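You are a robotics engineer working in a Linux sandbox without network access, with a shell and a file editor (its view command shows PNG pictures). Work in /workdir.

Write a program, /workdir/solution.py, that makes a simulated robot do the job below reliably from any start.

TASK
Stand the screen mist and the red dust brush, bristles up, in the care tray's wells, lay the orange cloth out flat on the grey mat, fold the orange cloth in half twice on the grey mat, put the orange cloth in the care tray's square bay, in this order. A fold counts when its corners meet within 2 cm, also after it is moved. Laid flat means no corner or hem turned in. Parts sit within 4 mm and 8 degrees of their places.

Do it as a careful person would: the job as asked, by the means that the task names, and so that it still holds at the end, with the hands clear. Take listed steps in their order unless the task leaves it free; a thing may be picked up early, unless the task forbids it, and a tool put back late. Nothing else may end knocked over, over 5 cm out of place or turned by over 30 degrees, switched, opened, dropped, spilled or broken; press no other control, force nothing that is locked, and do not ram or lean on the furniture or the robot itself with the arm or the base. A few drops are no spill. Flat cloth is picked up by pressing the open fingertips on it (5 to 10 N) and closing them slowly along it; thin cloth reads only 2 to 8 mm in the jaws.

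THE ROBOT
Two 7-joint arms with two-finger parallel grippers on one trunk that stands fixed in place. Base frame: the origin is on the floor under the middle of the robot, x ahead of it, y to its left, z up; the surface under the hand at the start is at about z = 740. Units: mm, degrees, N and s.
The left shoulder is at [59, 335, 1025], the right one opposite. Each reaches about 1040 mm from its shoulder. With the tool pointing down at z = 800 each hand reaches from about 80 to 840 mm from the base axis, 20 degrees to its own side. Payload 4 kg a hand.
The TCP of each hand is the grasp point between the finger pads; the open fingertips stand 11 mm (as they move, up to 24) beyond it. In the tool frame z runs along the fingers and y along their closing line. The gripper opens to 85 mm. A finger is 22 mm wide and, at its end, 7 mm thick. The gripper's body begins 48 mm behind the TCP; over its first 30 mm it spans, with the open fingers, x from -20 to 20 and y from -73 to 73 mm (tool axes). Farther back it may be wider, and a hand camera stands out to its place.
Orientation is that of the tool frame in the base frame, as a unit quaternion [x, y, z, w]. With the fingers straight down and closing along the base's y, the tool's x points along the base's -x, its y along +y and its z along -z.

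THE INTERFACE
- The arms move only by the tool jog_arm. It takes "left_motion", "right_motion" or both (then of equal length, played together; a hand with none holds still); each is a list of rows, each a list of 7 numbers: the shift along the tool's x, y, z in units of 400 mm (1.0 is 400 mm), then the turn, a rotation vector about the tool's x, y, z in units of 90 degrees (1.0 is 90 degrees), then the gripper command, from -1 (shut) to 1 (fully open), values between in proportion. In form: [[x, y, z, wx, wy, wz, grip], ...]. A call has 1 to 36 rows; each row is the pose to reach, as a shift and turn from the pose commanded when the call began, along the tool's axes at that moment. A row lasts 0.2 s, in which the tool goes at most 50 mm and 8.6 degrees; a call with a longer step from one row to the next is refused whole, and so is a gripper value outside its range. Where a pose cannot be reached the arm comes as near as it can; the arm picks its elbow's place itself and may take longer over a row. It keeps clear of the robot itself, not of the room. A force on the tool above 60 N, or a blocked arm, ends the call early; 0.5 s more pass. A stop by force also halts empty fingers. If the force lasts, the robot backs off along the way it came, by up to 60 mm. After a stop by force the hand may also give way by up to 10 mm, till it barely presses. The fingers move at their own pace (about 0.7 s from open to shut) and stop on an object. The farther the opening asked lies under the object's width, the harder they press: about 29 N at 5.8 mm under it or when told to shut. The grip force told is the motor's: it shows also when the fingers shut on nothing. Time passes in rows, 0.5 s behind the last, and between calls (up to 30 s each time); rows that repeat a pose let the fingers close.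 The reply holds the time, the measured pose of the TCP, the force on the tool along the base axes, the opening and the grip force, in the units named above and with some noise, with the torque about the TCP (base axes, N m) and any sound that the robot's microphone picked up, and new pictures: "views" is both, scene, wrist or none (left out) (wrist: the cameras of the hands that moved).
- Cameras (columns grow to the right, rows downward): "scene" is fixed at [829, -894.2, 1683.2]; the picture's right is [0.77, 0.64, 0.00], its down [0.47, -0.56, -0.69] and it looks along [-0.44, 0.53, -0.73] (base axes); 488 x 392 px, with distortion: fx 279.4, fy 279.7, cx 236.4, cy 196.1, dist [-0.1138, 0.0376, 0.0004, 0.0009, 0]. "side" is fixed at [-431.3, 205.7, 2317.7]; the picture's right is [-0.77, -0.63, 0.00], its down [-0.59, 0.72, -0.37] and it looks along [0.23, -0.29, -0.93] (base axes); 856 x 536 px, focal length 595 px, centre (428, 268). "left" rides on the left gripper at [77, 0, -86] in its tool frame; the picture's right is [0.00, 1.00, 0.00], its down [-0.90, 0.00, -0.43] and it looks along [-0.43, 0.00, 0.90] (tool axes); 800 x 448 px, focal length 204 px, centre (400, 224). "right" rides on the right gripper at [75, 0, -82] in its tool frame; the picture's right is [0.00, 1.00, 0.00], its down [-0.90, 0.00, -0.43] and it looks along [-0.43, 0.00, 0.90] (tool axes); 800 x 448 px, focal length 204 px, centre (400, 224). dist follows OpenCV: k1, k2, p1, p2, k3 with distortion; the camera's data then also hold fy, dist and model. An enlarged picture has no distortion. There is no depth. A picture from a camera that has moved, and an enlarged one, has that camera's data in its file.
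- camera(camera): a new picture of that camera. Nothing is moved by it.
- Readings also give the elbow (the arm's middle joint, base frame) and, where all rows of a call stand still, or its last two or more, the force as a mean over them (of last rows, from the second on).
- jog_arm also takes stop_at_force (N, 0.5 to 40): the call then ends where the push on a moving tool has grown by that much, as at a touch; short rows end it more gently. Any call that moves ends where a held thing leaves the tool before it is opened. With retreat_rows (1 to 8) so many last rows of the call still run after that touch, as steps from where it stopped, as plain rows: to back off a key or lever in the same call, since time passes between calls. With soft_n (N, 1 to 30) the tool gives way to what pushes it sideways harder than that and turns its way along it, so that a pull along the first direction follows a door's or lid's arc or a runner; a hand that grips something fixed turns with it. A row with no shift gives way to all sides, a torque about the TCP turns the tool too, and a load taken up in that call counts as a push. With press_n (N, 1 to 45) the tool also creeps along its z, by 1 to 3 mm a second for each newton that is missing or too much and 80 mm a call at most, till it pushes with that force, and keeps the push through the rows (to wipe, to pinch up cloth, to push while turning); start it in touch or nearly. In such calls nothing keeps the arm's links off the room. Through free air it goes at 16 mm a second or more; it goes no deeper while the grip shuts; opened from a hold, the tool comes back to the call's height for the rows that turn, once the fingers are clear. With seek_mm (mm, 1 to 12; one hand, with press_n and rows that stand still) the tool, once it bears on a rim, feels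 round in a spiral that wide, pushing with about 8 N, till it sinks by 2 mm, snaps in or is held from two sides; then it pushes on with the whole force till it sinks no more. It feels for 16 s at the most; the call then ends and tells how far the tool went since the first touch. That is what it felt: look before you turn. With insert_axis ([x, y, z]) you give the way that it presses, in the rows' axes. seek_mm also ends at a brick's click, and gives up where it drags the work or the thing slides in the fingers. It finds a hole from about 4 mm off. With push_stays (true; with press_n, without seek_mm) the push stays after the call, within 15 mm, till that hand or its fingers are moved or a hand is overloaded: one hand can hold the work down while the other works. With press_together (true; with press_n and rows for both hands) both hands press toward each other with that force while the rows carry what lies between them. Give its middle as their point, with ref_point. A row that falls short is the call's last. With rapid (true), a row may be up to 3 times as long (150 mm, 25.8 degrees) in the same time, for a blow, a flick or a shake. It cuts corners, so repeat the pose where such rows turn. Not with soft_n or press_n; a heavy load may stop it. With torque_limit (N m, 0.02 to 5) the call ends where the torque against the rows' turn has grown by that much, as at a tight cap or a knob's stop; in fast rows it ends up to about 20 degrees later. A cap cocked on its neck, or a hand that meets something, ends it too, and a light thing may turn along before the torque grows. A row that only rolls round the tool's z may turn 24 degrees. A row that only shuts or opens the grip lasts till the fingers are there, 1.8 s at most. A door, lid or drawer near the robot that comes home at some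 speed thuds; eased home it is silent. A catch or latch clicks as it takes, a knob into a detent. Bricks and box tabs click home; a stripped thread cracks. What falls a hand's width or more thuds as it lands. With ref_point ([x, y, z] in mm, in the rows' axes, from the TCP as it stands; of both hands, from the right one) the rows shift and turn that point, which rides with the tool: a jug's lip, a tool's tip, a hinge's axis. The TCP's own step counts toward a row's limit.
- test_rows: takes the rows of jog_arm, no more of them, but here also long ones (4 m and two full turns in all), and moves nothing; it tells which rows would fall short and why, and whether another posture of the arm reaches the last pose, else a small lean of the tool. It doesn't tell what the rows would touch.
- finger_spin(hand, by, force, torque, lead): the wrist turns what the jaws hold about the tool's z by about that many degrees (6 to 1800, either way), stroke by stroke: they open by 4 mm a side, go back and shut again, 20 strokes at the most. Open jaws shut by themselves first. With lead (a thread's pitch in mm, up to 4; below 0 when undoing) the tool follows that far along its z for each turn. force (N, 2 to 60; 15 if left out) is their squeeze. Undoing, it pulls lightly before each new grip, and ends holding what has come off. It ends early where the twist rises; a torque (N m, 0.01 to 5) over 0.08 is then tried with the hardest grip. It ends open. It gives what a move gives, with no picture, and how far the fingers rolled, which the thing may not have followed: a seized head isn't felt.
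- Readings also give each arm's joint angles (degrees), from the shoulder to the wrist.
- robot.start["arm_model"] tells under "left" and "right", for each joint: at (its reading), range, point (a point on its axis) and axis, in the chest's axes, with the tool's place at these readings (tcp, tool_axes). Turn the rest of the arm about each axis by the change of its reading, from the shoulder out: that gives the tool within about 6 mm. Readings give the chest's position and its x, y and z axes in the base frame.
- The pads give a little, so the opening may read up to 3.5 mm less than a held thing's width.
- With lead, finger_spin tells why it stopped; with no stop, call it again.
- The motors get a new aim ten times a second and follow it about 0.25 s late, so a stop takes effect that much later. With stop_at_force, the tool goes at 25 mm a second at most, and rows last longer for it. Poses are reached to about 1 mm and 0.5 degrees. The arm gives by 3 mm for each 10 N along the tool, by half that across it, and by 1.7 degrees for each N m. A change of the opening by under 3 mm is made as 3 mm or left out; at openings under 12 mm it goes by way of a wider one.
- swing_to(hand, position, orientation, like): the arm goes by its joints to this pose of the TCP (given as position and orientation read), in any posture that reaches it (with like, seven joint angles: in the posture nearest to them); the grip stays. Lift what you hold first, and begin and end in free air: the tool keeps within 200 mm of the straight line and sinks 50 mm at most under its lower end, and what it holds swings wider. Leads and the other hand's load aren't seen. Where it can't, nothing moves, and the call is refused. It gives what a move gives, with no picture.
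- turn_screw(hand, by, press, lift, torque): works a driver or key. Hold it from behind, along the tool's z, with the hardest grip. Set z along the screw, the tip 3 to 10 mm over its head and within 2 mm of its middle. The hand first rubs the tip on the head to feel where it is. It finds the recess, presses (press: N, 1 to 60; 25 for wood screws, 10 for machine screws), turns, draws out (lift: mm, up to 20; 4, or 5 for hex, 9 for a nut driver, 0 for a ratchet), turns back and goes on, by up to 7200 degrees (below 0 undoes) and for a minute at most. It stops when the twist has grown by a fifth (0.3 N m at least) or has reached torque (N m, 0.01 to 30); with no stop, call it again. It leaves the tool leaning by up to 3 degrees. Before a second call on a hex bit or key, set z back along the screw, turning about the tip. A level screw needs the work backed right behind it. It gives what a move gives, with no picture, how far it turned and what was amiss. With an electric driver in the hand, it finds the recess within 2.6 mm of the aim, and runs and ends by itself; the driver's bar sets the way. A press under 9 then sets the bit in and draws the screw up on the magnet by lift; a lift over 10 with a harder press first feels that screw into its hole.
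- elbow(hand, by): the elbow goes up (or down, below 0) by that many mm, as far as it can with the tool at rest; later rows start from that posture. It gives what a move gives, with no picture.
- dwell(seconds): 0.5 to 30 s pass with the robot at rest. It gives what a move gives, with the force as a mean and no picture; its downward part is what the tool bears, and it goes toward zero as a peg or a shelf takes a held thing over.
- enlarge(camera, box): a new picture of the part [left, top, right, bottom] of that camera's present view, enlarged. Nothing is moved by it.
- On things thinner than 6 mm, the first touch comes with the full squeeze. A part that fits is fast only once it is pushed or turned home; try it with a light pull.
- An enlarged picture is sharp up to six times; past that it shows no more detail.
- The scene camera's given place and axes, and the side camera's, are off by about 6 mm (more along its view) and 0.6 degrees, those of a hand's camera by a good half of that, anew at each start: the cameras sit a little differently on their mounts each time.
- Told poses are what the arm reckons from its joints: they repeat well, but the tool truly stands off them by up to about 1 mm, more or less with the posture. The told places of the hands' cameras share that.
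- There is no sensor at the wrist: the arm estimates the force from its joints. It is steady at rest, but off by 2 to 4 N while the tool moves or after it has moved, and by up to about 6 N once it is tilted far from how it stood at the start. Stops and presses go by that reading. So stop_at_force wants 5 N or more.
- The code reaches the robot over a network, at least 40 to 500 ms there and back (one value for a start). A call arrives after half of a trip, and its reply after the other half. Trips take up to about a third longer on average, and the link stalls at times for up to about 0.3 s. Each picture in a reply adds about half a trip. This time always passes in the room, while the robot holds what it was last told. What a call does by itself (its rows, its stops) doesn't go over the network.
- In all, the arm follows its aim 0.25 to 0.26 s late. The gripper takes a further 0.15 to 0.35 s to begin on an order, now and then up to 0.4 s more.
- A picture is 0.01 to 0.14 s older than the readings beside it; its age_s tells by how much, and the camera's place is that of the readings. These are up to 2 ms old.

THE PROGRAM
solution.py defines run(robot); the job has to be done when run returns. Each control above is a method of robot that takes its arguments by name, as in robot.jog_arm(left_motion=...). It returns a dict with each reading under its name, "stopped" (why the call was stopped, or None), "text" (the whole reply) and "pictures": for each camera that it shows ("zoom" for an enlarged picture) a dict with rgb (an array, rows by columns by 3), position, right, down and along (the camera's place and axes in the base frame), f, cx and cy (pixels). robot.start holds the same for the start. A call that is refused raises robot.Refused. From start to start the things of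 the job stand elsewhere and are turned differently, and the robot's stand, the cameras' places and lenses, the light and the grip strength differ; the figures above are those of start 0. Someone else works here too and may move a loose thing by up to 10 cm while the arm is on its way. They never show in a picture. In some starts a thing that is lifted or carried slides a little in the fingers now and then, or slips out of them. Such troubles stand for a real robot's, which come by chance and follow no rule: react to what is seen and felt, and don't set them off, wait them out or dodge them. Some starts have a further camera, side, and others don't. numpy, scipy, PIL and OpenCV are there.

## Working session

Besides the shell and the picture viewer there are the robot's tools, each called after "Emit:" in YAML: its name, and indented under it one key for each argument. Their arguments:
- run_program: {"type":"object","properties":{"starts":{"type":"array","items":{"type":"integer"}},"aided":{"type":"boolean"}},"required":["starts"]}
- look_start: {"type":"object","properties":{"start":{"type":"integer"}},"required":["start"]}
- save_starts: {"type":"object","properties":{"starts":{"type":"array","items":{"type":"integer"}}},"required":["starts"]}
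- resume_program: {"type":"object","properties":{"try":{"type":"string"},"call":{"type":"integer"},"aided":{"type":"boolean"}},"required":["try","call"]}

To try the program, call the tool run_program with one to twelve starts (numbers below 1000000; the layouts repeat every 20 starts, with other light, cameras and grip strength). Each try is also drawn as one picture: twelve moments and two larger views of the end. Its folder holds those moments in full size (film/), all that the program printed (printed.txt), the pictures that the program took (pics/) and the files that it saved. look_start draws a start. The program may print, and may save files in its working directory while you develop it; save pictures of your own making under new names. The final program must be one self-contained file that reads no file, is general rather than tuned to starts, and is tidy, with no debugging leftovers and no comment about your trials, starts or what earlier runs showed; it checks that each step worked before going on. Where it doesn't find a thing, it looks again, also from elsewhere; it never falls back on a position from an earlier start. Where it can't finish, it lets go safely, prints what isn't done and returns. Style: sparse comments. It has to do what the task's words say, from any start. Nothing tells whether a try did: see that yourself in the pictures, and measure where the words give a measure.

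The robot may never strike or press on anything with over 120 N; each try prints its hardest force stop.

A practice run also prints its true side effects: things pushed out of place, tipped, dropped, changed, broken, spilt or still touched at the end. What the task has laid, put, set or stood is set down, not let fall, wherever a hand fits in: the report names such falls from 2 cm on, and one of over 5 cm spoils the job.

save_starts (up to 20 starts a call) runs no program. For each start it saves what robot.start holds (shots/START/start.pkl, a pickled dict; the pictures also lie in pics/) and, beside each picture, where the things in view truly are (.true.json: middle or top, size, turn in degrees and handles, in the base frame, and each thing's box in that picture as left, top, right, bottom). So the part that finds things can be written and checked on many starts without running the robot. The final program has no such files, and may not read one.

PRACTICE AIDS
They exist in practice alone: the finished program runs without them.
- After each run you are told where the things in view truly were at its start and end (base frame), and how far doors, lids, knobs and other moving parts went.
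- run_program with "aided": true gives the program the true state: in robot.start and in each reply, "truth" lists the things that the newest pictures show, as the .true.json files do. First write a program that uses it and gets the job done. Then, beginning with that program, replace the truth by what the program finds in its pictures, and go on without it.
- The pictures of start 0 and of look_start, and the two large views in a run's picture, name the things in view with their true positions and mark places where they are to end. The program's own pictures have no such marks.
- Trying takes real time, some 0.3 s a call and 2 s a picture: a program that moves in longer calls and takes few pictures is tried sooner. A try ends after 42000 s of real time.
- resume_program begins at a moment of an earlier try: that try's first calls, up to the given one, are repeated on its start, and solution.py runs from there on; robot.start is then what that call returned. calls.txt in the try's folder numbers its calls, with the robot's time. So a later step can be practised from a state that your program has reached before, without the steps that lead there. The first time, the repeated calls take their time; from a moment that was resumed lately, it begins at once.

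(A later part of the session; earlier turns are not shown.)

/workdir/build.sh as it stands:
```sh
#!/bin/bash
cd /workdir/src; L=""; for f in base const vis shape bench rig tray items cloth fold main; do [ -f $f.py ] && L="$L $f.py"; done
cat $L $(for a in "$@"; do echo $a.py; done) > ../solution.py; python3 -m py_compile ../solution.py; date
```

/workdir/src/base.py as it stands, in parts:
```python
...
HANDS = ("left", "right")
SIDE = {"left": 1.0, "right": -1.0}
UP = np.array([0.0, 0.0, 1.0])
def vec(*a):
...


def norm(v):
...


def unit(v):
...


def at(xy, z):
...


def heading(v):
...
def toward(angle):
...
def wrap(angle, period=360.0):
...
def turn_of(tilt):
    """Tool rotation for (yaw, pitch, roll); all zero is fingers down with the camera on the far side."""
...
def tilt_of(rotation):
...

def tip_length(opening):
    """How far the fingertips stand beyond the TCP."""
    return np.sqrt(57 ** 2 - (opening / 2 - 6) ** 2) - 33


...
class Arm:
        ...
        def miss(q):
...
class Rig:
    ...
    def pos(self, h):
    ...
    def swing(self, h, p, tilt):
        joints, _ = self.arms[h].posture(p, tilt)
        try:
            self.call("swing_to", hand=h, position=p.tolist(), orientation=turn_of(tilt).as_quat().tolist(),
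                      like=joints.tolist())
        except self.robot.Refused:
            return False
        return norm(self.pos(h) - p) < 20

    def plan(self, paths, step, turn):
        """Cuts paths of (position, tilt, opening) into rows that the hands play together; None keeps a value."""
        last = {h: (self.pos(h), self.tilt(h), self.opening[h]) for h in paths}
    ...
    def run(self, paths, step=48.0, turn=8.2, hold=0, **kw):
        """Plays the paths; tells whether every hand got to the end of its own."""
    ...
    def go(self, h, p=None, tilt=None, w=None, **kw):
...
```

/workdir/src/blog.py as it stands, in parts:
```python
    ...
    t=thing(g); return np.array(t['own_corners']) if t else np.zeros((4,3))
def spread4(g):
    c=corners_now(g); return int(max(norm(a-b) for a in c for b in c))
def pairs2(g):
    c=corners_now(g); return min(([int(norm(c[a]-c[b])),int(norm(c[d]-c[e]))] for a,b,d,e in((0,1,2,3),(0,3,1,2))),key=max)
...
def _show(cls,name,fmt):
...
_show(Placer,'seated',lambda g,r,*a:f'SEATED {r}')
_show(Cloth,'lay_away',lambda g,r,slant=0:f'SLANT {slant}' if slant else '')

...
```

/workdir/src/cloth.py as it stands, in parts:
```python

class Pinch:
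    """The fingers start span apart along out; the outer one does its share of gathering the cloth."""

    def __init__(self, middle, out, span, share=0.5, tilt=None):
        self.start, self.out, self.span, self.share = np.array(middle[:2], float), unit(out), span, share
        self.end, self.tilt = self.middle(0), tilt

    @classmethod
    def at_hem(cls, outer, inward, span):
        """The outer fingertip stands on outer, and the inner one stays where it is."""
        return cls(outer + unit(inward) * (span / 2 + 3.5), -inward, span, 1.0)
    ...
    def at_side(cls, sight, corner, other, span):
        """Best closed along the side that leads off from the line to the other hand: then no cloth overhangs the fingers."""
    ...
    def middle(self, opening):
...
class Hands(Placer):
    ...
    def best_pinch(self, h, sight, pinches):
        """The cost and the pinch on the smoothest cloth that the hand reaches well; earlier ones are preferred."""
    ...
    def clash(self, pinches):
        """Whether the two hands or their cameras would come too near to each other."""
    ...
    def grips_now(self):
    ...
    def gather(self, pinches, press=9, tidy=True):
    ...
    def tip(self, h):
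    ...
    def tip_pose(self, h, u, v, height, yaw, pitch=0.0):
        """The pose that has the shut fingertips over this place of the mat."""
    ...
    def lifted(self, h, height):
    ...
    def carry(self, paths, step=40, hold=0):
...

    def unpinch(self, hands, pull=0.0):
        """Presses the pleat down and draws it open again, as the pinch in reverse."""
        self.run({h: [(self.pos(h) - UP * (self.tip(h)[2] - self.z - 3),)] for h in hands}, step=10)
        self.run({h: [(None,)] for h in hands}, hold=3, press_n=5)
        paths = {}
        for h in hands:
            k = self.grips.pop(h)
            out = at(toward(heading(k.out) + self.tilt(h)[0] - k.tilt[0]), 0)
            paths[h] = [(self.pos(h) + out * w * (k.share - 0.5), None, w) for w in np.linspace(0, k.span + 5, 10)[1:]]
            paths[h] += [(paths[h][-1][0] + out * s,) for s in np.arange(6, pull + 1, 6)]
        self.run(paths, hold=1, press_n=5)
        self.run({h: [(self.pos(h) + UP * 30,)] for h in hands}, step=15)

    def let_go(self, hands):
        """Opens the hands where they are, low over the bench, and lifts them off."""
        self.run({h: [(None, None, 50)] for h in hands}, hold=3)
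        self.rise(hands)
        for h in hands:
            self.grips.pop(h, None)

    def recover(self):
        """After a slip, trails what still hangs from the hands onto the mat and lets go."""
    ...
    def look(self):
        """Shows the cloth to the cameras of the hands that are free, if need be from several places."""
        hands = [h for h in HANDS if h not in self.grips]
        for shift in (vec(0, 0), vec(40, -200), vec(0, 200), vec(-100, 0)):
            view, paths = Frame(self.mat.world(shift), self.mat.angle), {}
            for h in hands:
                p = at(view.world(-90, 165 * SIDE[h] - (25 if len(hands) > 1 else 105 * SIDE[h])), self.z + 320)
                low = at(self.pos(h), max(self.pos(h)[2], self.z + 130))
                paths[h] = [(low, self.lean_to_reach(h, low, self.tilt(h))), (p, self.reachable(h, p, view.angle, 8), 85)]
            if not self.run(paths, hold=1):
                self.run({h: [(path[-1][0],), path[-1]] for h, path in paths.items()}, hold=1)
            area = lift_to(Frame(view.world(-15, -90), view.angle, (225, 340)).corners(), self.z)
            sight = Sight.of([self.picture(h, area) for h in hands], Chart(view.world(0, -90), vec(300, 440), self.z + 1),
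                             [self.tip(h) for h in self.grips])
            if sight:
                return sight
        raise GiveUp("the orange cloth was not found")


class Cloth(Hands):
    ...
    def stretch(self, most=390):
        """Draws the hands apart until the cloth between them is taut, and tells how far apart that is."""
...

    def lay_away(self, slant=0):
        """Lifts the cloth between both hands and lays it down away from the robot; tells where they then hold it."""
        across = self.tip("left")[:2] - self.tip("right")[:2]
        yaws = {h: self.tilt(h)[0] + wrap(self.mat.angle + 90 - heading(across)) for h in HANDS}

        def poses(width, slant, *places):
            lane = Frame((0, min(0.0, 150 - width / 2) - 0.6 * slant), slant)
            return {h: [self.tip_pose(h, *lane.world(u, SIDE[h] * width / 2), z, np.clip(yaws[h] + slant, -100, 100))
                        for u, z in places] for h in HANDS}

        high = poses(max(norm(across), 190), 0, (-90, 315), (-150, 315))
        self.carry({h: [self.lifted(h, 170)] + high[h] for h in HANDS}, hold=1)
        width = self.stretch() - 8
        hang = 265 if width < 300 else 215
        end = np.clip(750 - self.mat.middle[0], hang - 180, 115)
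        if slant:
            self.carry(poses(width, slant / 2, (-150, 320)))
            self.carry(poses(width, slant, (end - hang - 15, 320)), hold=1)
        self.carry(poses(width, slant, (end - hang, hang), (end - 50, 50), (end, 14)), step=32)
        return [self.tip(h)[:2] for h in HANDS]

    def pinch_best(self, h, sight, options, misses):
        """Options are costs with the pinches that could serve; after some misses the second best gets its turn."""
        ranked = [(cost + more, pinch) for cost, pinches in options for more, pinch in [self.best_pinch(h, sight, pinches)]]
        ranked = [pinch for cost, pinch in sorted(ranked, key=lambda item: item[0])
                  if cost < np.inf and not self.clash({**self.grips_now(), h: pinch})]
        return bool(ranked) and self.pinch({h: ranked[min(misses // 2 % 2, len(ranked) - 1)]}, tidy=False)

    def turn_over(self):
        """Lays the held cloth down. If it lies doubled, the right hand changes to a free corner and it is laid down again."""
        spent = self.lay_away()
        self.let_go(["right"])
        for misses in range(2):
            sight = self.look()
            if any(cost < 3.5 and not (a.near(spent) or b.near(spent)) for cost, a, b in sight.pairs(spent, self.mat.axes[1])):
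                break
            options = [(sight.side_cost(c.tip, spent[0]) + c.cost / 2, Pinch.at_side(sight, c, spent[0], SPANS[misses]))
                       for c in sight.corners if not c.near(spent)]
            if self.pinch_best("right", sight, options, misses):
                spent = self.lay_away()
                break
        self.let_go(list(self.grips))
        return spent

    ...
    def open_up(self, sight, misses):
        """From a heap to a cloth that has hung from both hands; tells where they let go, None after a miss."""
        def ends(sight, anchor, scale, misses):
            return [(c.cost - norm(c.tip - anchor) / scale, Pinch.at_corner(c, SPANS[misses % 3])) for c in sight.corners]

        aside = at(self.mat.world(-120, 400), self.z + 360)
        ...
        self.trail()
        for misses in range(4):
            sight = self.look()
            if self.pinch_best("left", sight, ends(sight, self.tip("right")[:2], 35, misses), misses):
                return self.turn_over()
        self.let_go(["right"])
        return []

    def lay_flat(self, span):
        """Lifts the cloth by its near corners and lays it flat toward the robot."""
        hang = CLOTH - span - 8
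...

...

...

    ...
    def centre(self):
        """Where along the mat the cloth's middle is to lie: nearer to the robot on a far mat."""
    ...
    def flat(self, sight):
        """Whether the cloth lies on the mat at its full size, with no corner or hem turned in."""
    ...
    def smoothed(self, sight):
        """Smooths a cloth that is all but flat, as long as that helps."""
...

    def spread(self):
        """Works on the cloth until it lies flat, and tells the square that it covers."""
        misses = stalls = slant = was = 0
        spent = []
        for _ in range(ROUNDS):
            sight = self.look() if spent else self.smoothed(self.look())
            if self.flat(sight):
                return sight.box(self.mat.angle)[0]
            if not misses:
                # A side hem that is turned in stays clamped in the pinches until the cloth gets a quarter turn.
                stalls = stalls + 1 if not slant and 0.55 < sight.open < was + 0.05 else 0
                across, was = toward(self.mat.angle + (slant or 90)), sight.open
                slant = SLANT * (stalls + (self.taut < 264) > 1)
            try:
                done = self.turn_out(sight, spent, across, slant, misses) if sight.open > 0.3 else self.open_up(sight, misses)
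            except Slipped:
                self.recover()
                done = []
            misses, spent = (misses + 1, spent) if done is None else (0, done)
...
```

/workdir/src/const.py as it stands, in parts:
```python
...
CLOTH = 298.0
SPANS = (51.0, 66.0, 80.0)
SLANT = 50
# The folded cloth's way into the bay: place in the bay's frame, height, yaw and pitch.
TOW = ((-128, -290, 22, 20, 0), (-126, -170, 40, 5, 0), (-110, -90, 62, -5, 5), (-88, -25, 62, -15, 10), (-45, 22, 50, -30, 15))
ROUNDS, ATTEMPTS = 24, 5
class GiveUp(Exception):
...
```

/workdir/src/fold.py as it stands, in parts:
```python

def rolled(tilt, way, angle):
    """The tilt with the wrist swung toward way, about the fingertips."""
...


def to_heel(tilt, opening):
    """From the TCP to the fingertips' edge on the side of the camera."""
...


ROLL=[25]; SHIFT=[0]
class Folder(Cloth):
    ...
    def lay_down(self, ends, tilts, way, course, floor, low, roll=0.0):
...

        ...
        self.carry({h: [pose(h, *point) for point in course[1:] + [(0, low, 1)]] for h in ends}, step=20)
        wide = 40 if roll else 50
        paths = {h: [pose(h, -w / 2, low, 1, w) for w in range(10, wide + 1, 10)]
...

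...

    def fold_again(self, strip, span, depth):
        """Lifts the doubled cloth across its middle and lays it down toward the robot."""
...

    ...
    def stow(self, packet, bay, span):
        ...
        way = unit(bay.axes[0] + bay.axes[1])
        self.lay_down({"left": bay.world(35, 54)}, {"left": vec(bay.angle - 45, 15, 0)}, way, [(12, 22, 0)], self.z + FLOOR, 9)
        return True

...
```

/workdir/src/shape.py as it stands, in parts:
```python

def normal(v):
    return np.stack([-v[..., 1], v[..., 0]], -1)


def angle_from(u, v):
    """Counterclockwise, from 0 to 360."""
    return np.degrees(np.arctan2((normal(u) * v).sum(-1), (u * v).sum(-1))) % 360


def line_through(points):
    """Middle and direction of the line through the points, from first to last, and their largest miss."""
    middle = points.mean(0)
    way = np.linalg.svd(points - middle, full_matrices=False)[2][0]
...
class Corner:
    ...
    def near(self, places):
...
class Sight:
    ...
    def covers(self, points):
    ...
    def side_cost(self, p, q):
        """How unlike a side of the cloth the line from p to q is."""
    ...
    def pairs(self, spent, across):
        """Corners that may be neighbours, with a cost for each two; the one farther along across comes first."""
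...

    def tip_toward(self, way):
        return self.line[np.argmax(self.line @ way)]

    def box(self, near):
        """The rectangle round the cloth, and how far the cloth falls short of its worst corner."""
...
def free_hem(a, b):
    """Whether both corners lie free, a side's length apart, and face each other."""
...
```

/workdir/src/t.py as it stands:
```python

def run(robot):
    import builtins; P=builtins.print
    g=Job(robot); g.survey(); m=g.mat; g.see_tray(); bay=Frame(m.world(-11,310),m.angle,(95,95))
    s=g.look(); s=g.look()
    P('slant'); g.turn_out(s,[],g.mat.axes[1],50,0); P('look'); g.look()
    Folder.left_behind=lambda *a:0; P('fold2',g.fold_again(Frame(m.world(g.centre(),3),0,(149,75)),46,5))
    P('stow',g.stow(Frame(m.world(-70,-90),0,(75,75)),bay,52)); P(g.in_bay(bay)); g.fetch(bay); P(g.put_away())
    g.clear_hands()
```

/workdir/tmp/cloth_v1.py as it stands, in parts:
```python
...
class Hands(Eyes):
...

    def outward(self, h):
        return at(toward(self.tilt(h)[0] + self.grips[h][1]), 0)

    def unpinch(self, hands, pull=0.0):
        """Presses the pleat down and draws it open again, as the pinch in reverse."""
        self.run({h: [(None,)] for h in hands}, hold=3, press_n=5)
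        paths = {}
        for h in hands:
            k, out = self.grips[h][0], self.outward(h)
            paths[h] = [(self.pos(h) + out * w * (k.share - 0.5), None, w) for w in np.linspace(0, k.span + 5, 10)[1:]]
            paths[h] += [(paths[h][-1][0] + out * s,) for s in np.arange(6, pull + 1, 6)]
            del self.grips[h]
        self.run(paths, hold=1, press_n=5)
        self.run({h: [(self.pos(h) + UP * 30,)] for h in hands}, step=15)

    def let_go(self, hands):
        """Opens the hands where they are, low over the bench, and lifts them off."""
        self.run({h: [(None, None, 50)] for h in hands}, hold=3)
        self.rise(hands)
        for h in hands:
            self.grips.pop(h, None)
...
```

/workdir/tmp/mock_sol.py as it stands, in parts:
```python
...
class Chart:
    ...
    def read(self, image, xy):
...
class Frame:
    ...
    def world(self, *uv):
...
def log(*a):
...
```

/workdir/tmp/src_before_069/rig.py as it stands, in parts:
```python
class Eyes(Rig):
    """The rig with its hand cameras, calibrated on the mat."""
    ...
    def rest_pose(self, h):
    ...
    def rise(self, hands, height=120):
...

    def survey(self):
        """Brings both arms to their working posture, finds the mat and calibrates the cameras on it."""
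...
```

```bash
cd /workdir; cp -r src tmp/src_before_071; python3 - <<'E'
import re
def sub(path,a,b):
    s=open(path).read(); assert s.count(a)==1,(path,a,s.count(a)); open(path,'w').write(s.replace(a,b))
def between(path,a,b,new):
    s=open(path).read(); i=s.index(a); j=s.index(b,i) if b else len(s); open(path,'w').write(s[:i]+new+s[j:])
C='src/cloth.py'; F='src/fold.py'; S='src/shape.py'
# rolled moves to base
between(F,'def rolled','def to_heel','')
sub('src/base.py','def tip_length','''def normal(v):
    return np.stack([-v[..., 1], v[..., 0]], -1)


def rolled(tilt, way, angle):
    """The tilt with the wrist swung toward way, about the fingertips."""
    turned = tilt_of(Rotation.from_rotvec(at(normal(way), 0) * angle, degrees=True) * turn_of(tilt))
    turned[0] = tilt[0] + wrap(turned[0] - tilt[0])
    return turned


def tip_length''')
between(S,'def normal','def angle_from','')
between(S,'    def pairs','    def tip_toward','''    def pairs(self, spent, across, flanks=False):
        """Corners that may be neighbours, the left hand's first, with a cost for each two; with flanks also one behind the other."""
        def serve(a, b):
            return (a - b) @ across > (-60 if flanks and (self.line.mean(0) - a) @ normal(a - b) > 0 else 90)

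        found = [(self.side_cost(a.tip, b.tip) + (a.cost + b.cost) / 2 + (0, 0.7, 4)[a.near(spent) + b.near(spent)], a, b)
                 for a in self.corners for b in self.corners if serve(a.tip, b.tip)]
        return sorted((item for item in found if item[0] < 9), key=lambda item: item[0])

''')
between(C,'    def unpinch','    def let_go','''    def outward(self, h):
        """Which way the outer finger of the hand's pinch now faces."""
        pinch = self.grips[h]
        return toward(heading(pinch.out) + self.tilt(h)[0] - pinch.tilt[0])

    def unpinch(self, hands, pull=0.0):
        """Presses the pleat down and draws it open again; for a pull the outer finger bears the more."""
        outs = {h: self.outward(h) for h in hands}
        self.run({h: [(self.pos(h) - UP * (self.tip(h)[2] - self.z - 3), rolled(self.tilt(h), outs[h], 2.5 * (pull > 0)))]
                  for h in hands}, step=10)
        self.run({h: [(None,)] for h in hands}, hold=3, press_n=5)
        paths = {}
        for h in hands:
            k, out = self.grips.pop(h), at(outs[h], 0)
            paths[h] = [(self.pos(h) + out * w * (k.share - 0.5), None, w) for w in np.linspace(0, k.span + 5, 10)[1:]]
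            paths[h] += [(paths[h][-1][0] + out * s,) for s in np.arange(6, pull + 1, 6)]
        self.run(paths, hold=1, press_n=5)
        self.run({h: [(self.pos(h) + UP * 30,)] for h in hands}, step=15)

''')
between(C,'    def lay_away','    def pinch_best','''    def abreast(self, width, yaws, *places):
        """Paths that keep the hands that far apart across the mat; places are a way along the mat and a height."""
        return {h: [self.tip_pose(h, u, min(0.0, 150 - width / 2) + SIDE[h] * width / 2, z, yaws[h]) for u, z in places]
                for h in HANDS}

    def hoist(self):
        """Lifts the cloth until it hangs taut between the hands."""
        across = self.tip("left")[:2] - self.tip("right")[:2]
        turn = wrap(self.mat.angle + 90 - heading(across))
        high = self.abreast(max(norm(across), 190), {h: np.clip(self.tilt(h)[0] + turn, -100, 100) for h in HANDS}, (-110, 315))
        self.carry({h: [self.lifted(h, 150)] + high[h] for h in HANDS}, hold=1)
        self.stretch()

    def lay_away(self):
        """Lays the hanging cloth down away from the robot; tells where the hands then hold it."""
        width, yaws = self.taut - 8, {h: self.tilt(h)[0] for h in HANDS}
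        hang = 265 if width < 300 else 215
        end = np.clip(750 - self.mat.middle[0], hang - 180, 115)
        self.carry(self.abreast(width, yaws, (end - hang - 10, 310), (end - hang, hang), (end - 50, 50), (end, 14)), step=32)
        return [self.tip(h)[:2] for h in HANDS]

''')
sub(C,'''        """Lays the held cloth down. If it lies doubled, the right hand changes to a free corner and it is laid down again."""
''','''        """Lays the hanging cloth down. If it lies doubled, the right hand changes to a free corner and it is laid down again."""
''')
sub(C,'''            if self.pinch_best("right", sight, options, misses):
                spent = self.lay_away()
                break
''','''            if self.pinch_best("right", sight, options, misses):
                self.hoist()
                spent = self.lay_away()
                break
''')
sub(C,'''        for misses in range(4):
            sight = self.look()
            if self.pinch_best("left", sight, ends(sight, self.tip("right")[:2], 35, misses), misses):
                return self.turn_over()
''','''        for misses in range(4):
            sight = self.look()
            held = self.pinch_best("left", sight, ends(sight, self.tip("right")[:2], 35, misses), misses)
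            if held:
                self.hoist()
                return self.turn_over()
            if held is None:
                break
''')
between(C,'    def pinch_best','    def turn_over','''    def pinch_best(self, h, sight, options, misses):
        """Options are costs with the pinches that could serve; tells whether the hand holds, None if none would do."""
        ranked = [(cost + more, pinch) for cost, pinches in options for more, pinch in [self.best_pinch(h, sight, pinches)]]
        ranked = [pinch for cost, pinch in sorted(ranked, key=lambda item: item[0])
                  if cost < np.inf and not self.clash({**self.grips_now(), h: pinch})]
        return self.pinch({h: in_turn(ranked, misses)}, tidy=False) if ranked else None

''')
sub(C,'''            if self.pinch_best("right", sight, options, misses):
                self.hoist()
                spent = self.lay_away()
                break
''','''            held = self.pinch_best("right", sight, options, misses)
            if held:
                self.hoist()
                spent = self.lay_away()
            if held or held is None:
                break
''')
sub(C,'''

class Pinch:''','''

def in_turn(ranked, misses):
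    """The best of them; after some misses the second best gets its turn."""
    return ranked[min(misses // 2 % 2, len(ranked) - 1)]


class Pinch:''')
between(C,'    def lay_flat','    def tug','''    def lay_flat(self, way, span):
        """Lays the hanging cloth flat toward (-1) or away from (1) the robot, and draws the pinches open."""
        hang, width = CLOTH - span - 8, self.taut - 8
        end = self.centre() + way * (CLOTH / 2 - span - 30)
        yaws = {h: self.mat.angle + 90 * np.sign(self.tilt(h)[0]) for h in HANDS}

        def poses(*places):
            return self.abreast(width, yaws, *[(end - way * back, z) for back, z in places])

        self.carry(poses((hang + 70, hang + 40)), hold=2)
        self.carry(poses((hang + 45, hang - 5), (40, 55), (-12, 34), (-4, 16)), step=28)
        self.carry(poses((0, 7)), step=10)
        self.unpinch(HANDS, 18)

    def turn_out(self, sight, spent, stalls, misses):
        """Lays the cloth out by two of its corners; tells where it was left untidy, None after a miss."""
        span, across, ranked = SPANS[misses % 3], self.mat.axes[1], []
        # A side hem that is turned in stays clamped in the pinches until the cloth gets a quarter turn.
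        clamped = sight.open > 0.6 and not spent and (self.taut < SHORT or stalls % 3 == 2)
        for cost, left, right in sight.pairs(spent, across, sight.open > 0.5 and not spent)[:6]:
            best = {h: self.best_pinch(h, sight, Pinch.at_side(sight, c, other.tip, span))
                    for h, c, other in (("left", left, right), ("right", right, left))}
            cost += sum(more for more, _ in best.values()) / 2 + 1.5 * clamped * (unit(left.tip - right.tip) @ across > 0.7)
            if cost < np.inf and not self.clash({h: k for h, (_, k) in best.items()}):
                ranked.append((cost, free_hem(left, right), {h: k for h, (_, k) in best.items()}))
        if not ranked:
            return self.open_up(sight, misses)
        _, free, pinches = in_turn(sorted(ranked, key=lambda item: item[0]), misses)
        if not self.pinch(pinches, tidy=False):
            return None
        self.hoist()
        if free or (sight.open > 0.6 and (self.taut < SHORT or stalls % 3 == 1)):
            for way in (-1, 1):
                if all(self.outward(h) @ self.mat.axes[0] * way > 0.5 for h in HANDS):
                    self.lay_flat(way, span)
                    return []
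        return self.turn_over()

''')
between(C,'    def spread',None,'''    def spread(self):
        """Works on the cloth until it lies flat, and tells the square that it covers."""
        misses = stalls = was = 0
        spent = []
        for _ in range(ROUNDS):
            sight = self.look() if spent else self.smoothed(self.look())
            if self.flat(sight):
                return sight.box(self.mat.angle)[0]
            if not misses:
                stalls, was = stalls + 1 if 0.55 < sight.open < was + 0.05 else 0, sight.open
            try:
                done = self.turn_out(sight, spent, stalls, misses) if sight.open > 0.3 else self.open_up(sight, misses)
            except Slipped:
                self.recover()
                done = []
            misses, spent = (misses + 1, spent) if done is None else (0, done)
        raise GiveUp("the orange cloth does not lie flat")
''')
sub('src/const.py','SLANT = 50\n','SHORT = 266.0\n')
sub(C,'''            if not self.run(paths, hold=1):
                self.run({h: [(path[-1][0],), path[-1]] for h, path in paths.items()}, hold=1)
''','''            arrived = self.run(paths, hold=1)
            if any([self.unwind(h) for h in hands]) or not arrived:
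                self.run({h: [(path[-1][0],), path[-1]] for h, path in paths.items()}, hold=1)
''')
sub('src/rig.py','    def survey','''    def unwind(self, h):
        """Swings an arm whose wrist has flipped over back to its working posture; tells whether it had to."""
        joints = self.now[h + "_joint angles"]
        flipped = joints[5] < 0 or abs(joints[4]) > 100
        if flipped:
            self.rise([h], 250)
            self.swing(h, *self.rest_pose(h))
        return flipped

    def survey''')
# fold 2 regrip
sub(F,'    def fold_again','''    def bite_deeper(self, ridge):
        """The right hand, which holds just the lower layer, moves in along the ridge and takes both."""
        pinch = self.grips["right"]
        heel, tilt = pinch.start + ridge * 10, pinch.tilt * vec(1, 0.4, 1)
        self.go("right", at(pinch.start, self.z + 4) - to_heel(pinch.tilt, 0), step=10)
        self.go("right", at(pinch.start, self.z + 2) - to_heel(pinch.tilt, 26), w=26, hold=2)
        self.go("right", at(heel, self.z + 3.5) - to_heel(tilt, 26), tilt, step=4, turn=4)
        self.go("right", hold=3, press_n=5)
        return self.gather({"right": Pinch(heel, pinch.out, 26, tilt=tilt)}, 5, tidy=False)

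    def fold_again''')
sub(F,'''            return False
        self.stretch(norm''','''            return False
        if self.width("right") < BITE[0] and not self.bite_deeper(across):
            self.unpinch(["left"])
            return False
        self.stretch(norm''')
sub(F,'ROLL=[25]; SHIFT=[0]','ROLL=[25]; SHIFT=[0]; BITE=[2.3]')
sub(F,'bay.world(35, 54)','bay.world(46, 52)')
sub(F,'wide = 40 if roll else 50','wide = 40 if roll or len(ends) == 1 else 50')
sub('src/blog.py',"_show(Cloth,'lay_away',lambda g,r,slant=0:f'SLANT {slant}' if slant else '')","_show(Cloth,'lay_flat',lambda g,r,way,span:f'WAY {way}')\n_wrap(Folder,'bite_deeper')\n_unw=Eyes.unwind\ndef _unw2(g,h):\n    j=g.now[h+'_joint angles']; r=_unw(g,h)\n    if r: log('UNWIND',h,j,g.now[h+'_joint angles'])\n    return r\nEyes.unwind=_unw2")
sub('src/t.py',"g.turn_out(s,[],g.mat.axes[1],50,0)","g.taut=250; g.turn_out(s,[],0,0); P('way'); g.turn_out(s,[],0,0)")
E
grep -n "def normal" src/*.py; ./build.sh dev blog t; CLOTH=flat NH=8 timeout 500 python3 mock.py 14 | tail -20; grep -v "^#" log.txt | tail -40 | cut -c1-170; rm -f log.txt k*.pkl
```

```text
src/base.py:52:def normal(v):
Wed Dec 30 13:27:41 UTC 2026
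start 14
slant
way
look
fold2 True
stow True
False
False
sim time 184grep: log.txt: No such file or directory
```

```bash
cd /workdir; sed -n 1,200p mock.py | tail -32; find . -name "log.txt" -mmin -5
```

```text
        p={k:s.r[h].apply(v)+(s.p[h] if k=='position' else 0) for k,v in s.cam[h].items()}; p.update(f=f,cx=cx,cy=cy)
        v,u=np.mgrid[:448,:800]+.5; d=p['along']+((u-cx)/f)[...,None]*p['right']+((v-cy)/f)[...,None]*p['down']
        xy=(p['position']+d*(740-p['position'][2])/np.minimum(d[...,2:],-1e-3))[...,:2]; q=xy-s.m
        im=np.full((448,800,3),(110,100,90),np.uint8)
        im[(q[...,0]>-222)&(q[...,0]<480)&(q[...,1]<455)&(q[...,1]>-1400)]=(50,95,72)
        im[(abs(q[...,0])<190)&(abs(q[...,1])<200)]=(125,125,128)
        ins=np.ones((448,800),bool)
        s.npic+=1; poly=s.heap if s.npic<=int(os.environ.get('NH',9)) else s.poly
        for a,b in zip(poly,np.roll(poly,-1,0)): ins&=(b[0]-a[0])*(xy[...,1]-a[1])-(b[1]-a[1])*(xy[...,0]-a[0])>0
        im[ins]=(170,85,30); p['rgb']=im; ns=s.ns; T=np.array(s.T['care tray']['centre'][:2]); Fr=ns['Frame']
        def pl(pts,z): return (ns['project'](p,ns['lift_to'](pts,z)).clip(-3000,3000)*16-8).astype(np.int32)
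        if p['position'][2]>800 and (np.r_[T,770]-p['position'])@p['along']>60:
            cv2.fillConvexPoly(im,pl(Fr(T,0,(131,100)).corners(),770),(120,120,118),16,4)
            for hf,c in(((131,100),0),((69.5,100),0)):
                for a,b in(((-131,-100),(131,-97)),((-131,97),(131,100)),((-131,-100),(-128,100)),((128,-100),(131,100)),((66.5,-100),(69.5,100))):
                    cv2.fillConvexPoly(im,pl(T+np.array([a,(b[0],a[1]),b,(a[0],b[1])]),770),(215,215,215),16,4)
            for it in(ns['MIST'],ns['BRUSH']):
                for r,c in((it.well.outer,215),(it.well.inner,80)): cv2.fillConvexPoly(im,pl(T+it.well.place+ns['circle'](40)*r,740+it.well.height),(c,c,c),16,4)
        for it in(ns['MIST'],ns['BRUSH']):
            ft=s.foot[it.name]
            if (ft-p['position'])@p['along']<60: continue
            for t,l in it.paint(p,ns['Pose'](ft),(it.well.height-4)*(abs(ft[2]-744)<2)).items(): im[l>127]={'teal':(30,100,105),'grey':(190,190,190),'red':(90,30,25),'black':(38,38,38)}[t.__name__]
        return p
    def camera(s,camera): return s.reply({camera:s.render(camera,204.5,400,224)})
    def enlarge(s,camera,box):
        k=min(800/(box[2]-box[0]),448/(box[3]-box[1]))
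        return s.reply({'zoom':s.render(camera,204.5*k,400-((box[0]+box[2])/2-400)*k,224-((box[1]+box[3])/2-224)*k)})
D='/workdir/tmp/mock'+sys.argv[1]; os.makedirs(D,exist_ok=True); os.chdir(D)
for k in sys.argv[1:]:
    for f in glob.glob('*'): os.remove(f)
    ns=runpy.run_path('/workdir/solution.py'); print('start',k); r=Robot(int(k),ns); ns['run'](r); print('sim time',round(r.t))
    if os.path.exists('log.txt'): os.system("grep -A30 CRASH log.txt")
./tmp/mock14/log.txt
```

```bash
cd /workdir; grep -v "^#" tmp/mock14/log.txt | head -40 | cut -c1-170; grep "hoist\|lay_flat\|unpinch" tmp/mock14/log.txt | cut -c1-170 | head -20; ./build.sh dev blog exp22 guard;  W=2 timeout 500 python3 mock.py 2 | tail; grep -v "^#" tmp/mock2/log.txt | head -30
```

```text
TRAY [738.1 315. ] 0.0
OPEN 97/22 box [0, 0] 0 [147.0, 147.0] gap 1.8 fill 1.006
OPEN 97/22 box [0, 0] 0 [147.0, 147.0] gap 1.8 fill 1.006
   PINCH left start [605, 142] out 179 span 51.0 share 1.0 tilt [-90, 0, 0]
   PINCH right start [605, -132] out -179 span 51.0 share 1.0 tilt [90, 0, 0]
>> pinch True
>> stretch 390.0
>> lay_flat None
WAY -1
   PINCH left start [605, 142] out 179 span 51.0 share 1.0 tilt [-90, 0, 0]
   PINCH right start [605, -132] out -179 span 51.0 share 1.0 tilt [90, 0, 0]
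>> pinch True
>> stretch 390.0
>> lay_flat None
WAY -1
OPEN 97/22 box [0, 0] 0 [147.0, 147.0] gap 1.8 fill 1.006
>> bite_deeper True
>> stretch 197.44
>> fold_again True
   PINCH left start [592, -29] out 135 span 52 share 1.0 tilt [45, 0, 0]
>> pinch True
>> stow True
BAY False [ 139. -117.] 1.8 [11, -174] 0 out 95.0 spread 220 [[-83, -603, -3], [-99, -696, -3], [-31, -607, 38], [-24, -489, -3]]
>> fetch None
TRAY [738.1 315. ] 0.0
OPEN 97/22 box [0, 0] 0 [147.0, 147.0] gap 1.8 fill 1.006
CHECK False [145. 145.] 1.8 pairs [94, 125] spread 220 [[-24, -4, -10], [-40, -97, -10], [28, -8, 31], [35, 110, -10]]
#29 46.0s/4 jog_ carry<hoist | l [608,142,1080] [-90,0,0] w2.0 F[0,0,0] | r [608,-132,1080] [90,0,0] w2.0 F[0,0,0] C[[624,-288,741],[608,-381,741],[676,-292,782],[683,-17
#30 52.7s/4 jog_ stretch<hoist | l [608,200,1080] [-90,0,0] w2.0 F[0,0,0] | r [608,-190,1080] [90,0,0] w2.0 F[0,0,0] C[[624,-288,741],[608,-381,741],[676,-292,782],[683,-
#31 55.4s/4 jog_ carry<lay_flat | l [918,148,1038] [-85,12,45] w2.0 F[0,0,0] | r [918,-220,1038] [87,7,-44] w2.0 F[0,0,0] C[[624,-288,741],[608,-381,741],[676,-292,782],[
#32 59.5s/4 jog_ carry<lay_flat | l [622,155,781] [-90,0,0] w2.0 F[0,0,0] | r [622,-227,781] [90,0,0] w2.0 F[0,0,0] C[[624,-288,741],[608,-381,741],[676,-292,782],[683,-1
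#33 60.4s/4 jog_ carry<lay_flat | l [626,155,772] [-90,0,0] w2.0 F[0,0,0] | r [626,-227,772] [90,0,0] w2.0 F[0,0,0] C[[624,-288,741],[608,-381,741],[676,-292,782],[683,-1
#34 61.3s/4 jog_ unpinch<lay_flat | l [626,155,768] [-90,0,2] w2.0 F[0,0,0] | r [626,-227,768] [90,0,-3] w2.0 F[0,0,0] C[[624,-288,741],[608,-381,741],[676,-292,782],[683
#35 62.8s/4 jog_ unpinch<lay_flat | l [626,155,768] [-90,0,2] w2.0 F[0,0,0] T0.00 r2.5 | r [626,-227,768] [90,0,-3] w2.0 F[0,0,0] T0.00 r-2.5 C[[624,-288,741],[608,-381,7
#36 66.1s/4 jog_ unpinch<lay_flat | l [580,155,768] [-90,0,2] w56.0 F[0,0,0] T0.00 r2.5 | r [580,-227,768] [90,0,-3] w56.0 F[0,0,0] T0.00 r-2.5 C[[624,-288,741],[608,-381
#37 67.2s/4 jog_ unpinch<lay_flat | l [580,155,798] [-90,0,2] w56.0 F[0,0,0] | r [580,-227,798] [90,0,-3] w56.0 F[0,0,0] C[[624,-288,741],[608,-381,741],[676,-292,782],[6
>> lay_flat None
#43 78.8s/5 jog_ carry<hoist | l [608,142,1080] [-90,0,0] w2.0 F[0,0,0] | r [608,-132,1080] [90,0,0] w2.0 F[0,0,0] C[[624,-288,741],[608,-381,741],[676,-292,782],[683,-17
#44 85.5s/5 jog_ stretch<hoist | l [608,200,1080] [-90,0,0] w2.0 F[0,0,0] | r [608,-190,1080] [90,0,0] w2.0 F[0,0,0] C[[624,-288,741],[608,-381,741],[676,-292,782],[683,-
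#45 88.2s/5 jog_ carry<lay_flat | l [918,148,1038] [-85,12,45] w2.0 F[0,0,0] | r [918,-220,1038] [87,7,-44] w2.0 F[0,0,0] C[[624,-288,741],[608,-381,741],[676,-292,782],[
#46 92.3s/5 jog_ carry<lay_flat | l [622,155,781] [-90,0,0] w2.0 F[0,0,0] | r [622,-227,781] [90,0,0] w2.0 F[0,0,0] C[[624,-288,741],[608,-381,741],[676,-292,782],[683,-1
#47 93.2s/5 jog_ carry<lay_flat | l [626,155,772] [-90,0,0] w2.0 F[0,0,0] | r [626,-227,772] [90,0,0] w2.0 F[0,0,0] C[[624,-288,741],[608,-381,741],[676,-292,782],[683,-1
#48 94.1s/5 jog_ unpinch<lay_flat | l [626,155,768] [-90,0,2] w2.0 F[0,0,0] | r [626,-227,768] [90,0,-3] w2.0 F[0,0,0] C[[624,-288,741],[608,-381,741],[676,-292,782],[683
#49 95.6s/5 jog_ unpinch<lay_flat | l [626,155,768] [-90,0,2] w2.0 F[0,0,0] T0.00 r2.5 | r [626,-227,768] [90,0,-3] w2.0 F[0,0,0] T0.00 r-2.5 C[[624,-288,741],[608,-381,7
#50 98.9s/5 jog_ unpinch<lay_flat | l [580,155,768] [-90,0,2] w56.0 F[0,0,0] T0.00 r2.5 | r [580,-227,768] [90,0,-3] w56.0 F[0,0,0] T0.00 r-2.5 C[[624,-288,741],[608,-381
#51 100.0s/5 jog_ unpinch<lay_flat | l [580,155,798] [-90,0,2] w56.0 F[0,0,0] | r [580,-227,798] [90,0,-3] w56.0 F[0,0,0] C[[624,-288,741],[608,-381,741],[676,-292,782],[
>> lay_flat None
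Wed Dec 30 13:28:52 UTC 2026
start 2
sim time 612
VAR [25] [0]
TRAY [538.1 315.1] 0.0
LOCATED [348.8 352.8 740.7] 0 0.94
SHORT 0.0
SEATED True
MIST DONE
TRAY [538.1 315.1] 0.0
LOCATED [340.  220.  740.7] 0 0.95
SHORT 0.0
SEATED True
BRUSH DONE
OPEN 19/26 box [-71, -244] -36 [64.2, 86.8] gap 38.5 fill 0.777
   PINCH right start [447, -312] out -90 span 51.0 share 1.0 tilt [0, 0, 0]
>> pinch True
>> trail None
OPEN 19/26 box [-71, -244] 36 [64.5, 87.2] gap 38.5 fill 0.777
>> open_up 
OPEN 19/26 box [-71, -244] -36 [64.2, 86.8] gap 38.5 fill 0.777
   PINCH right start [447, -312] out -90 span 51.0 share 1.0 tilt [0, 0, 0]
>> pinch True
>> trail None
OPEN 19/26 box [-71, -244] 36 [64.5, 87.2] gap 38.5 fill 0.777
>> open_up 
OPEN 19/26 box [-71, -244] -36 [64.2, 86.8] gap 38.5 fill 0.777
   PINCH right start [447, -312] out -90 span 51.0 share 1.0 tilt [0, 0, 0]
>> pinch True
>> trail None
OPEN 19/26 box [-71, -244] 36 [64.5, 87.2] gap 38.5 fill 0.777
>> open_up 
OPEN 19/26 box [-71, -244] -36 [64.2, 86.8] gap 38.5 fill 0.777
```

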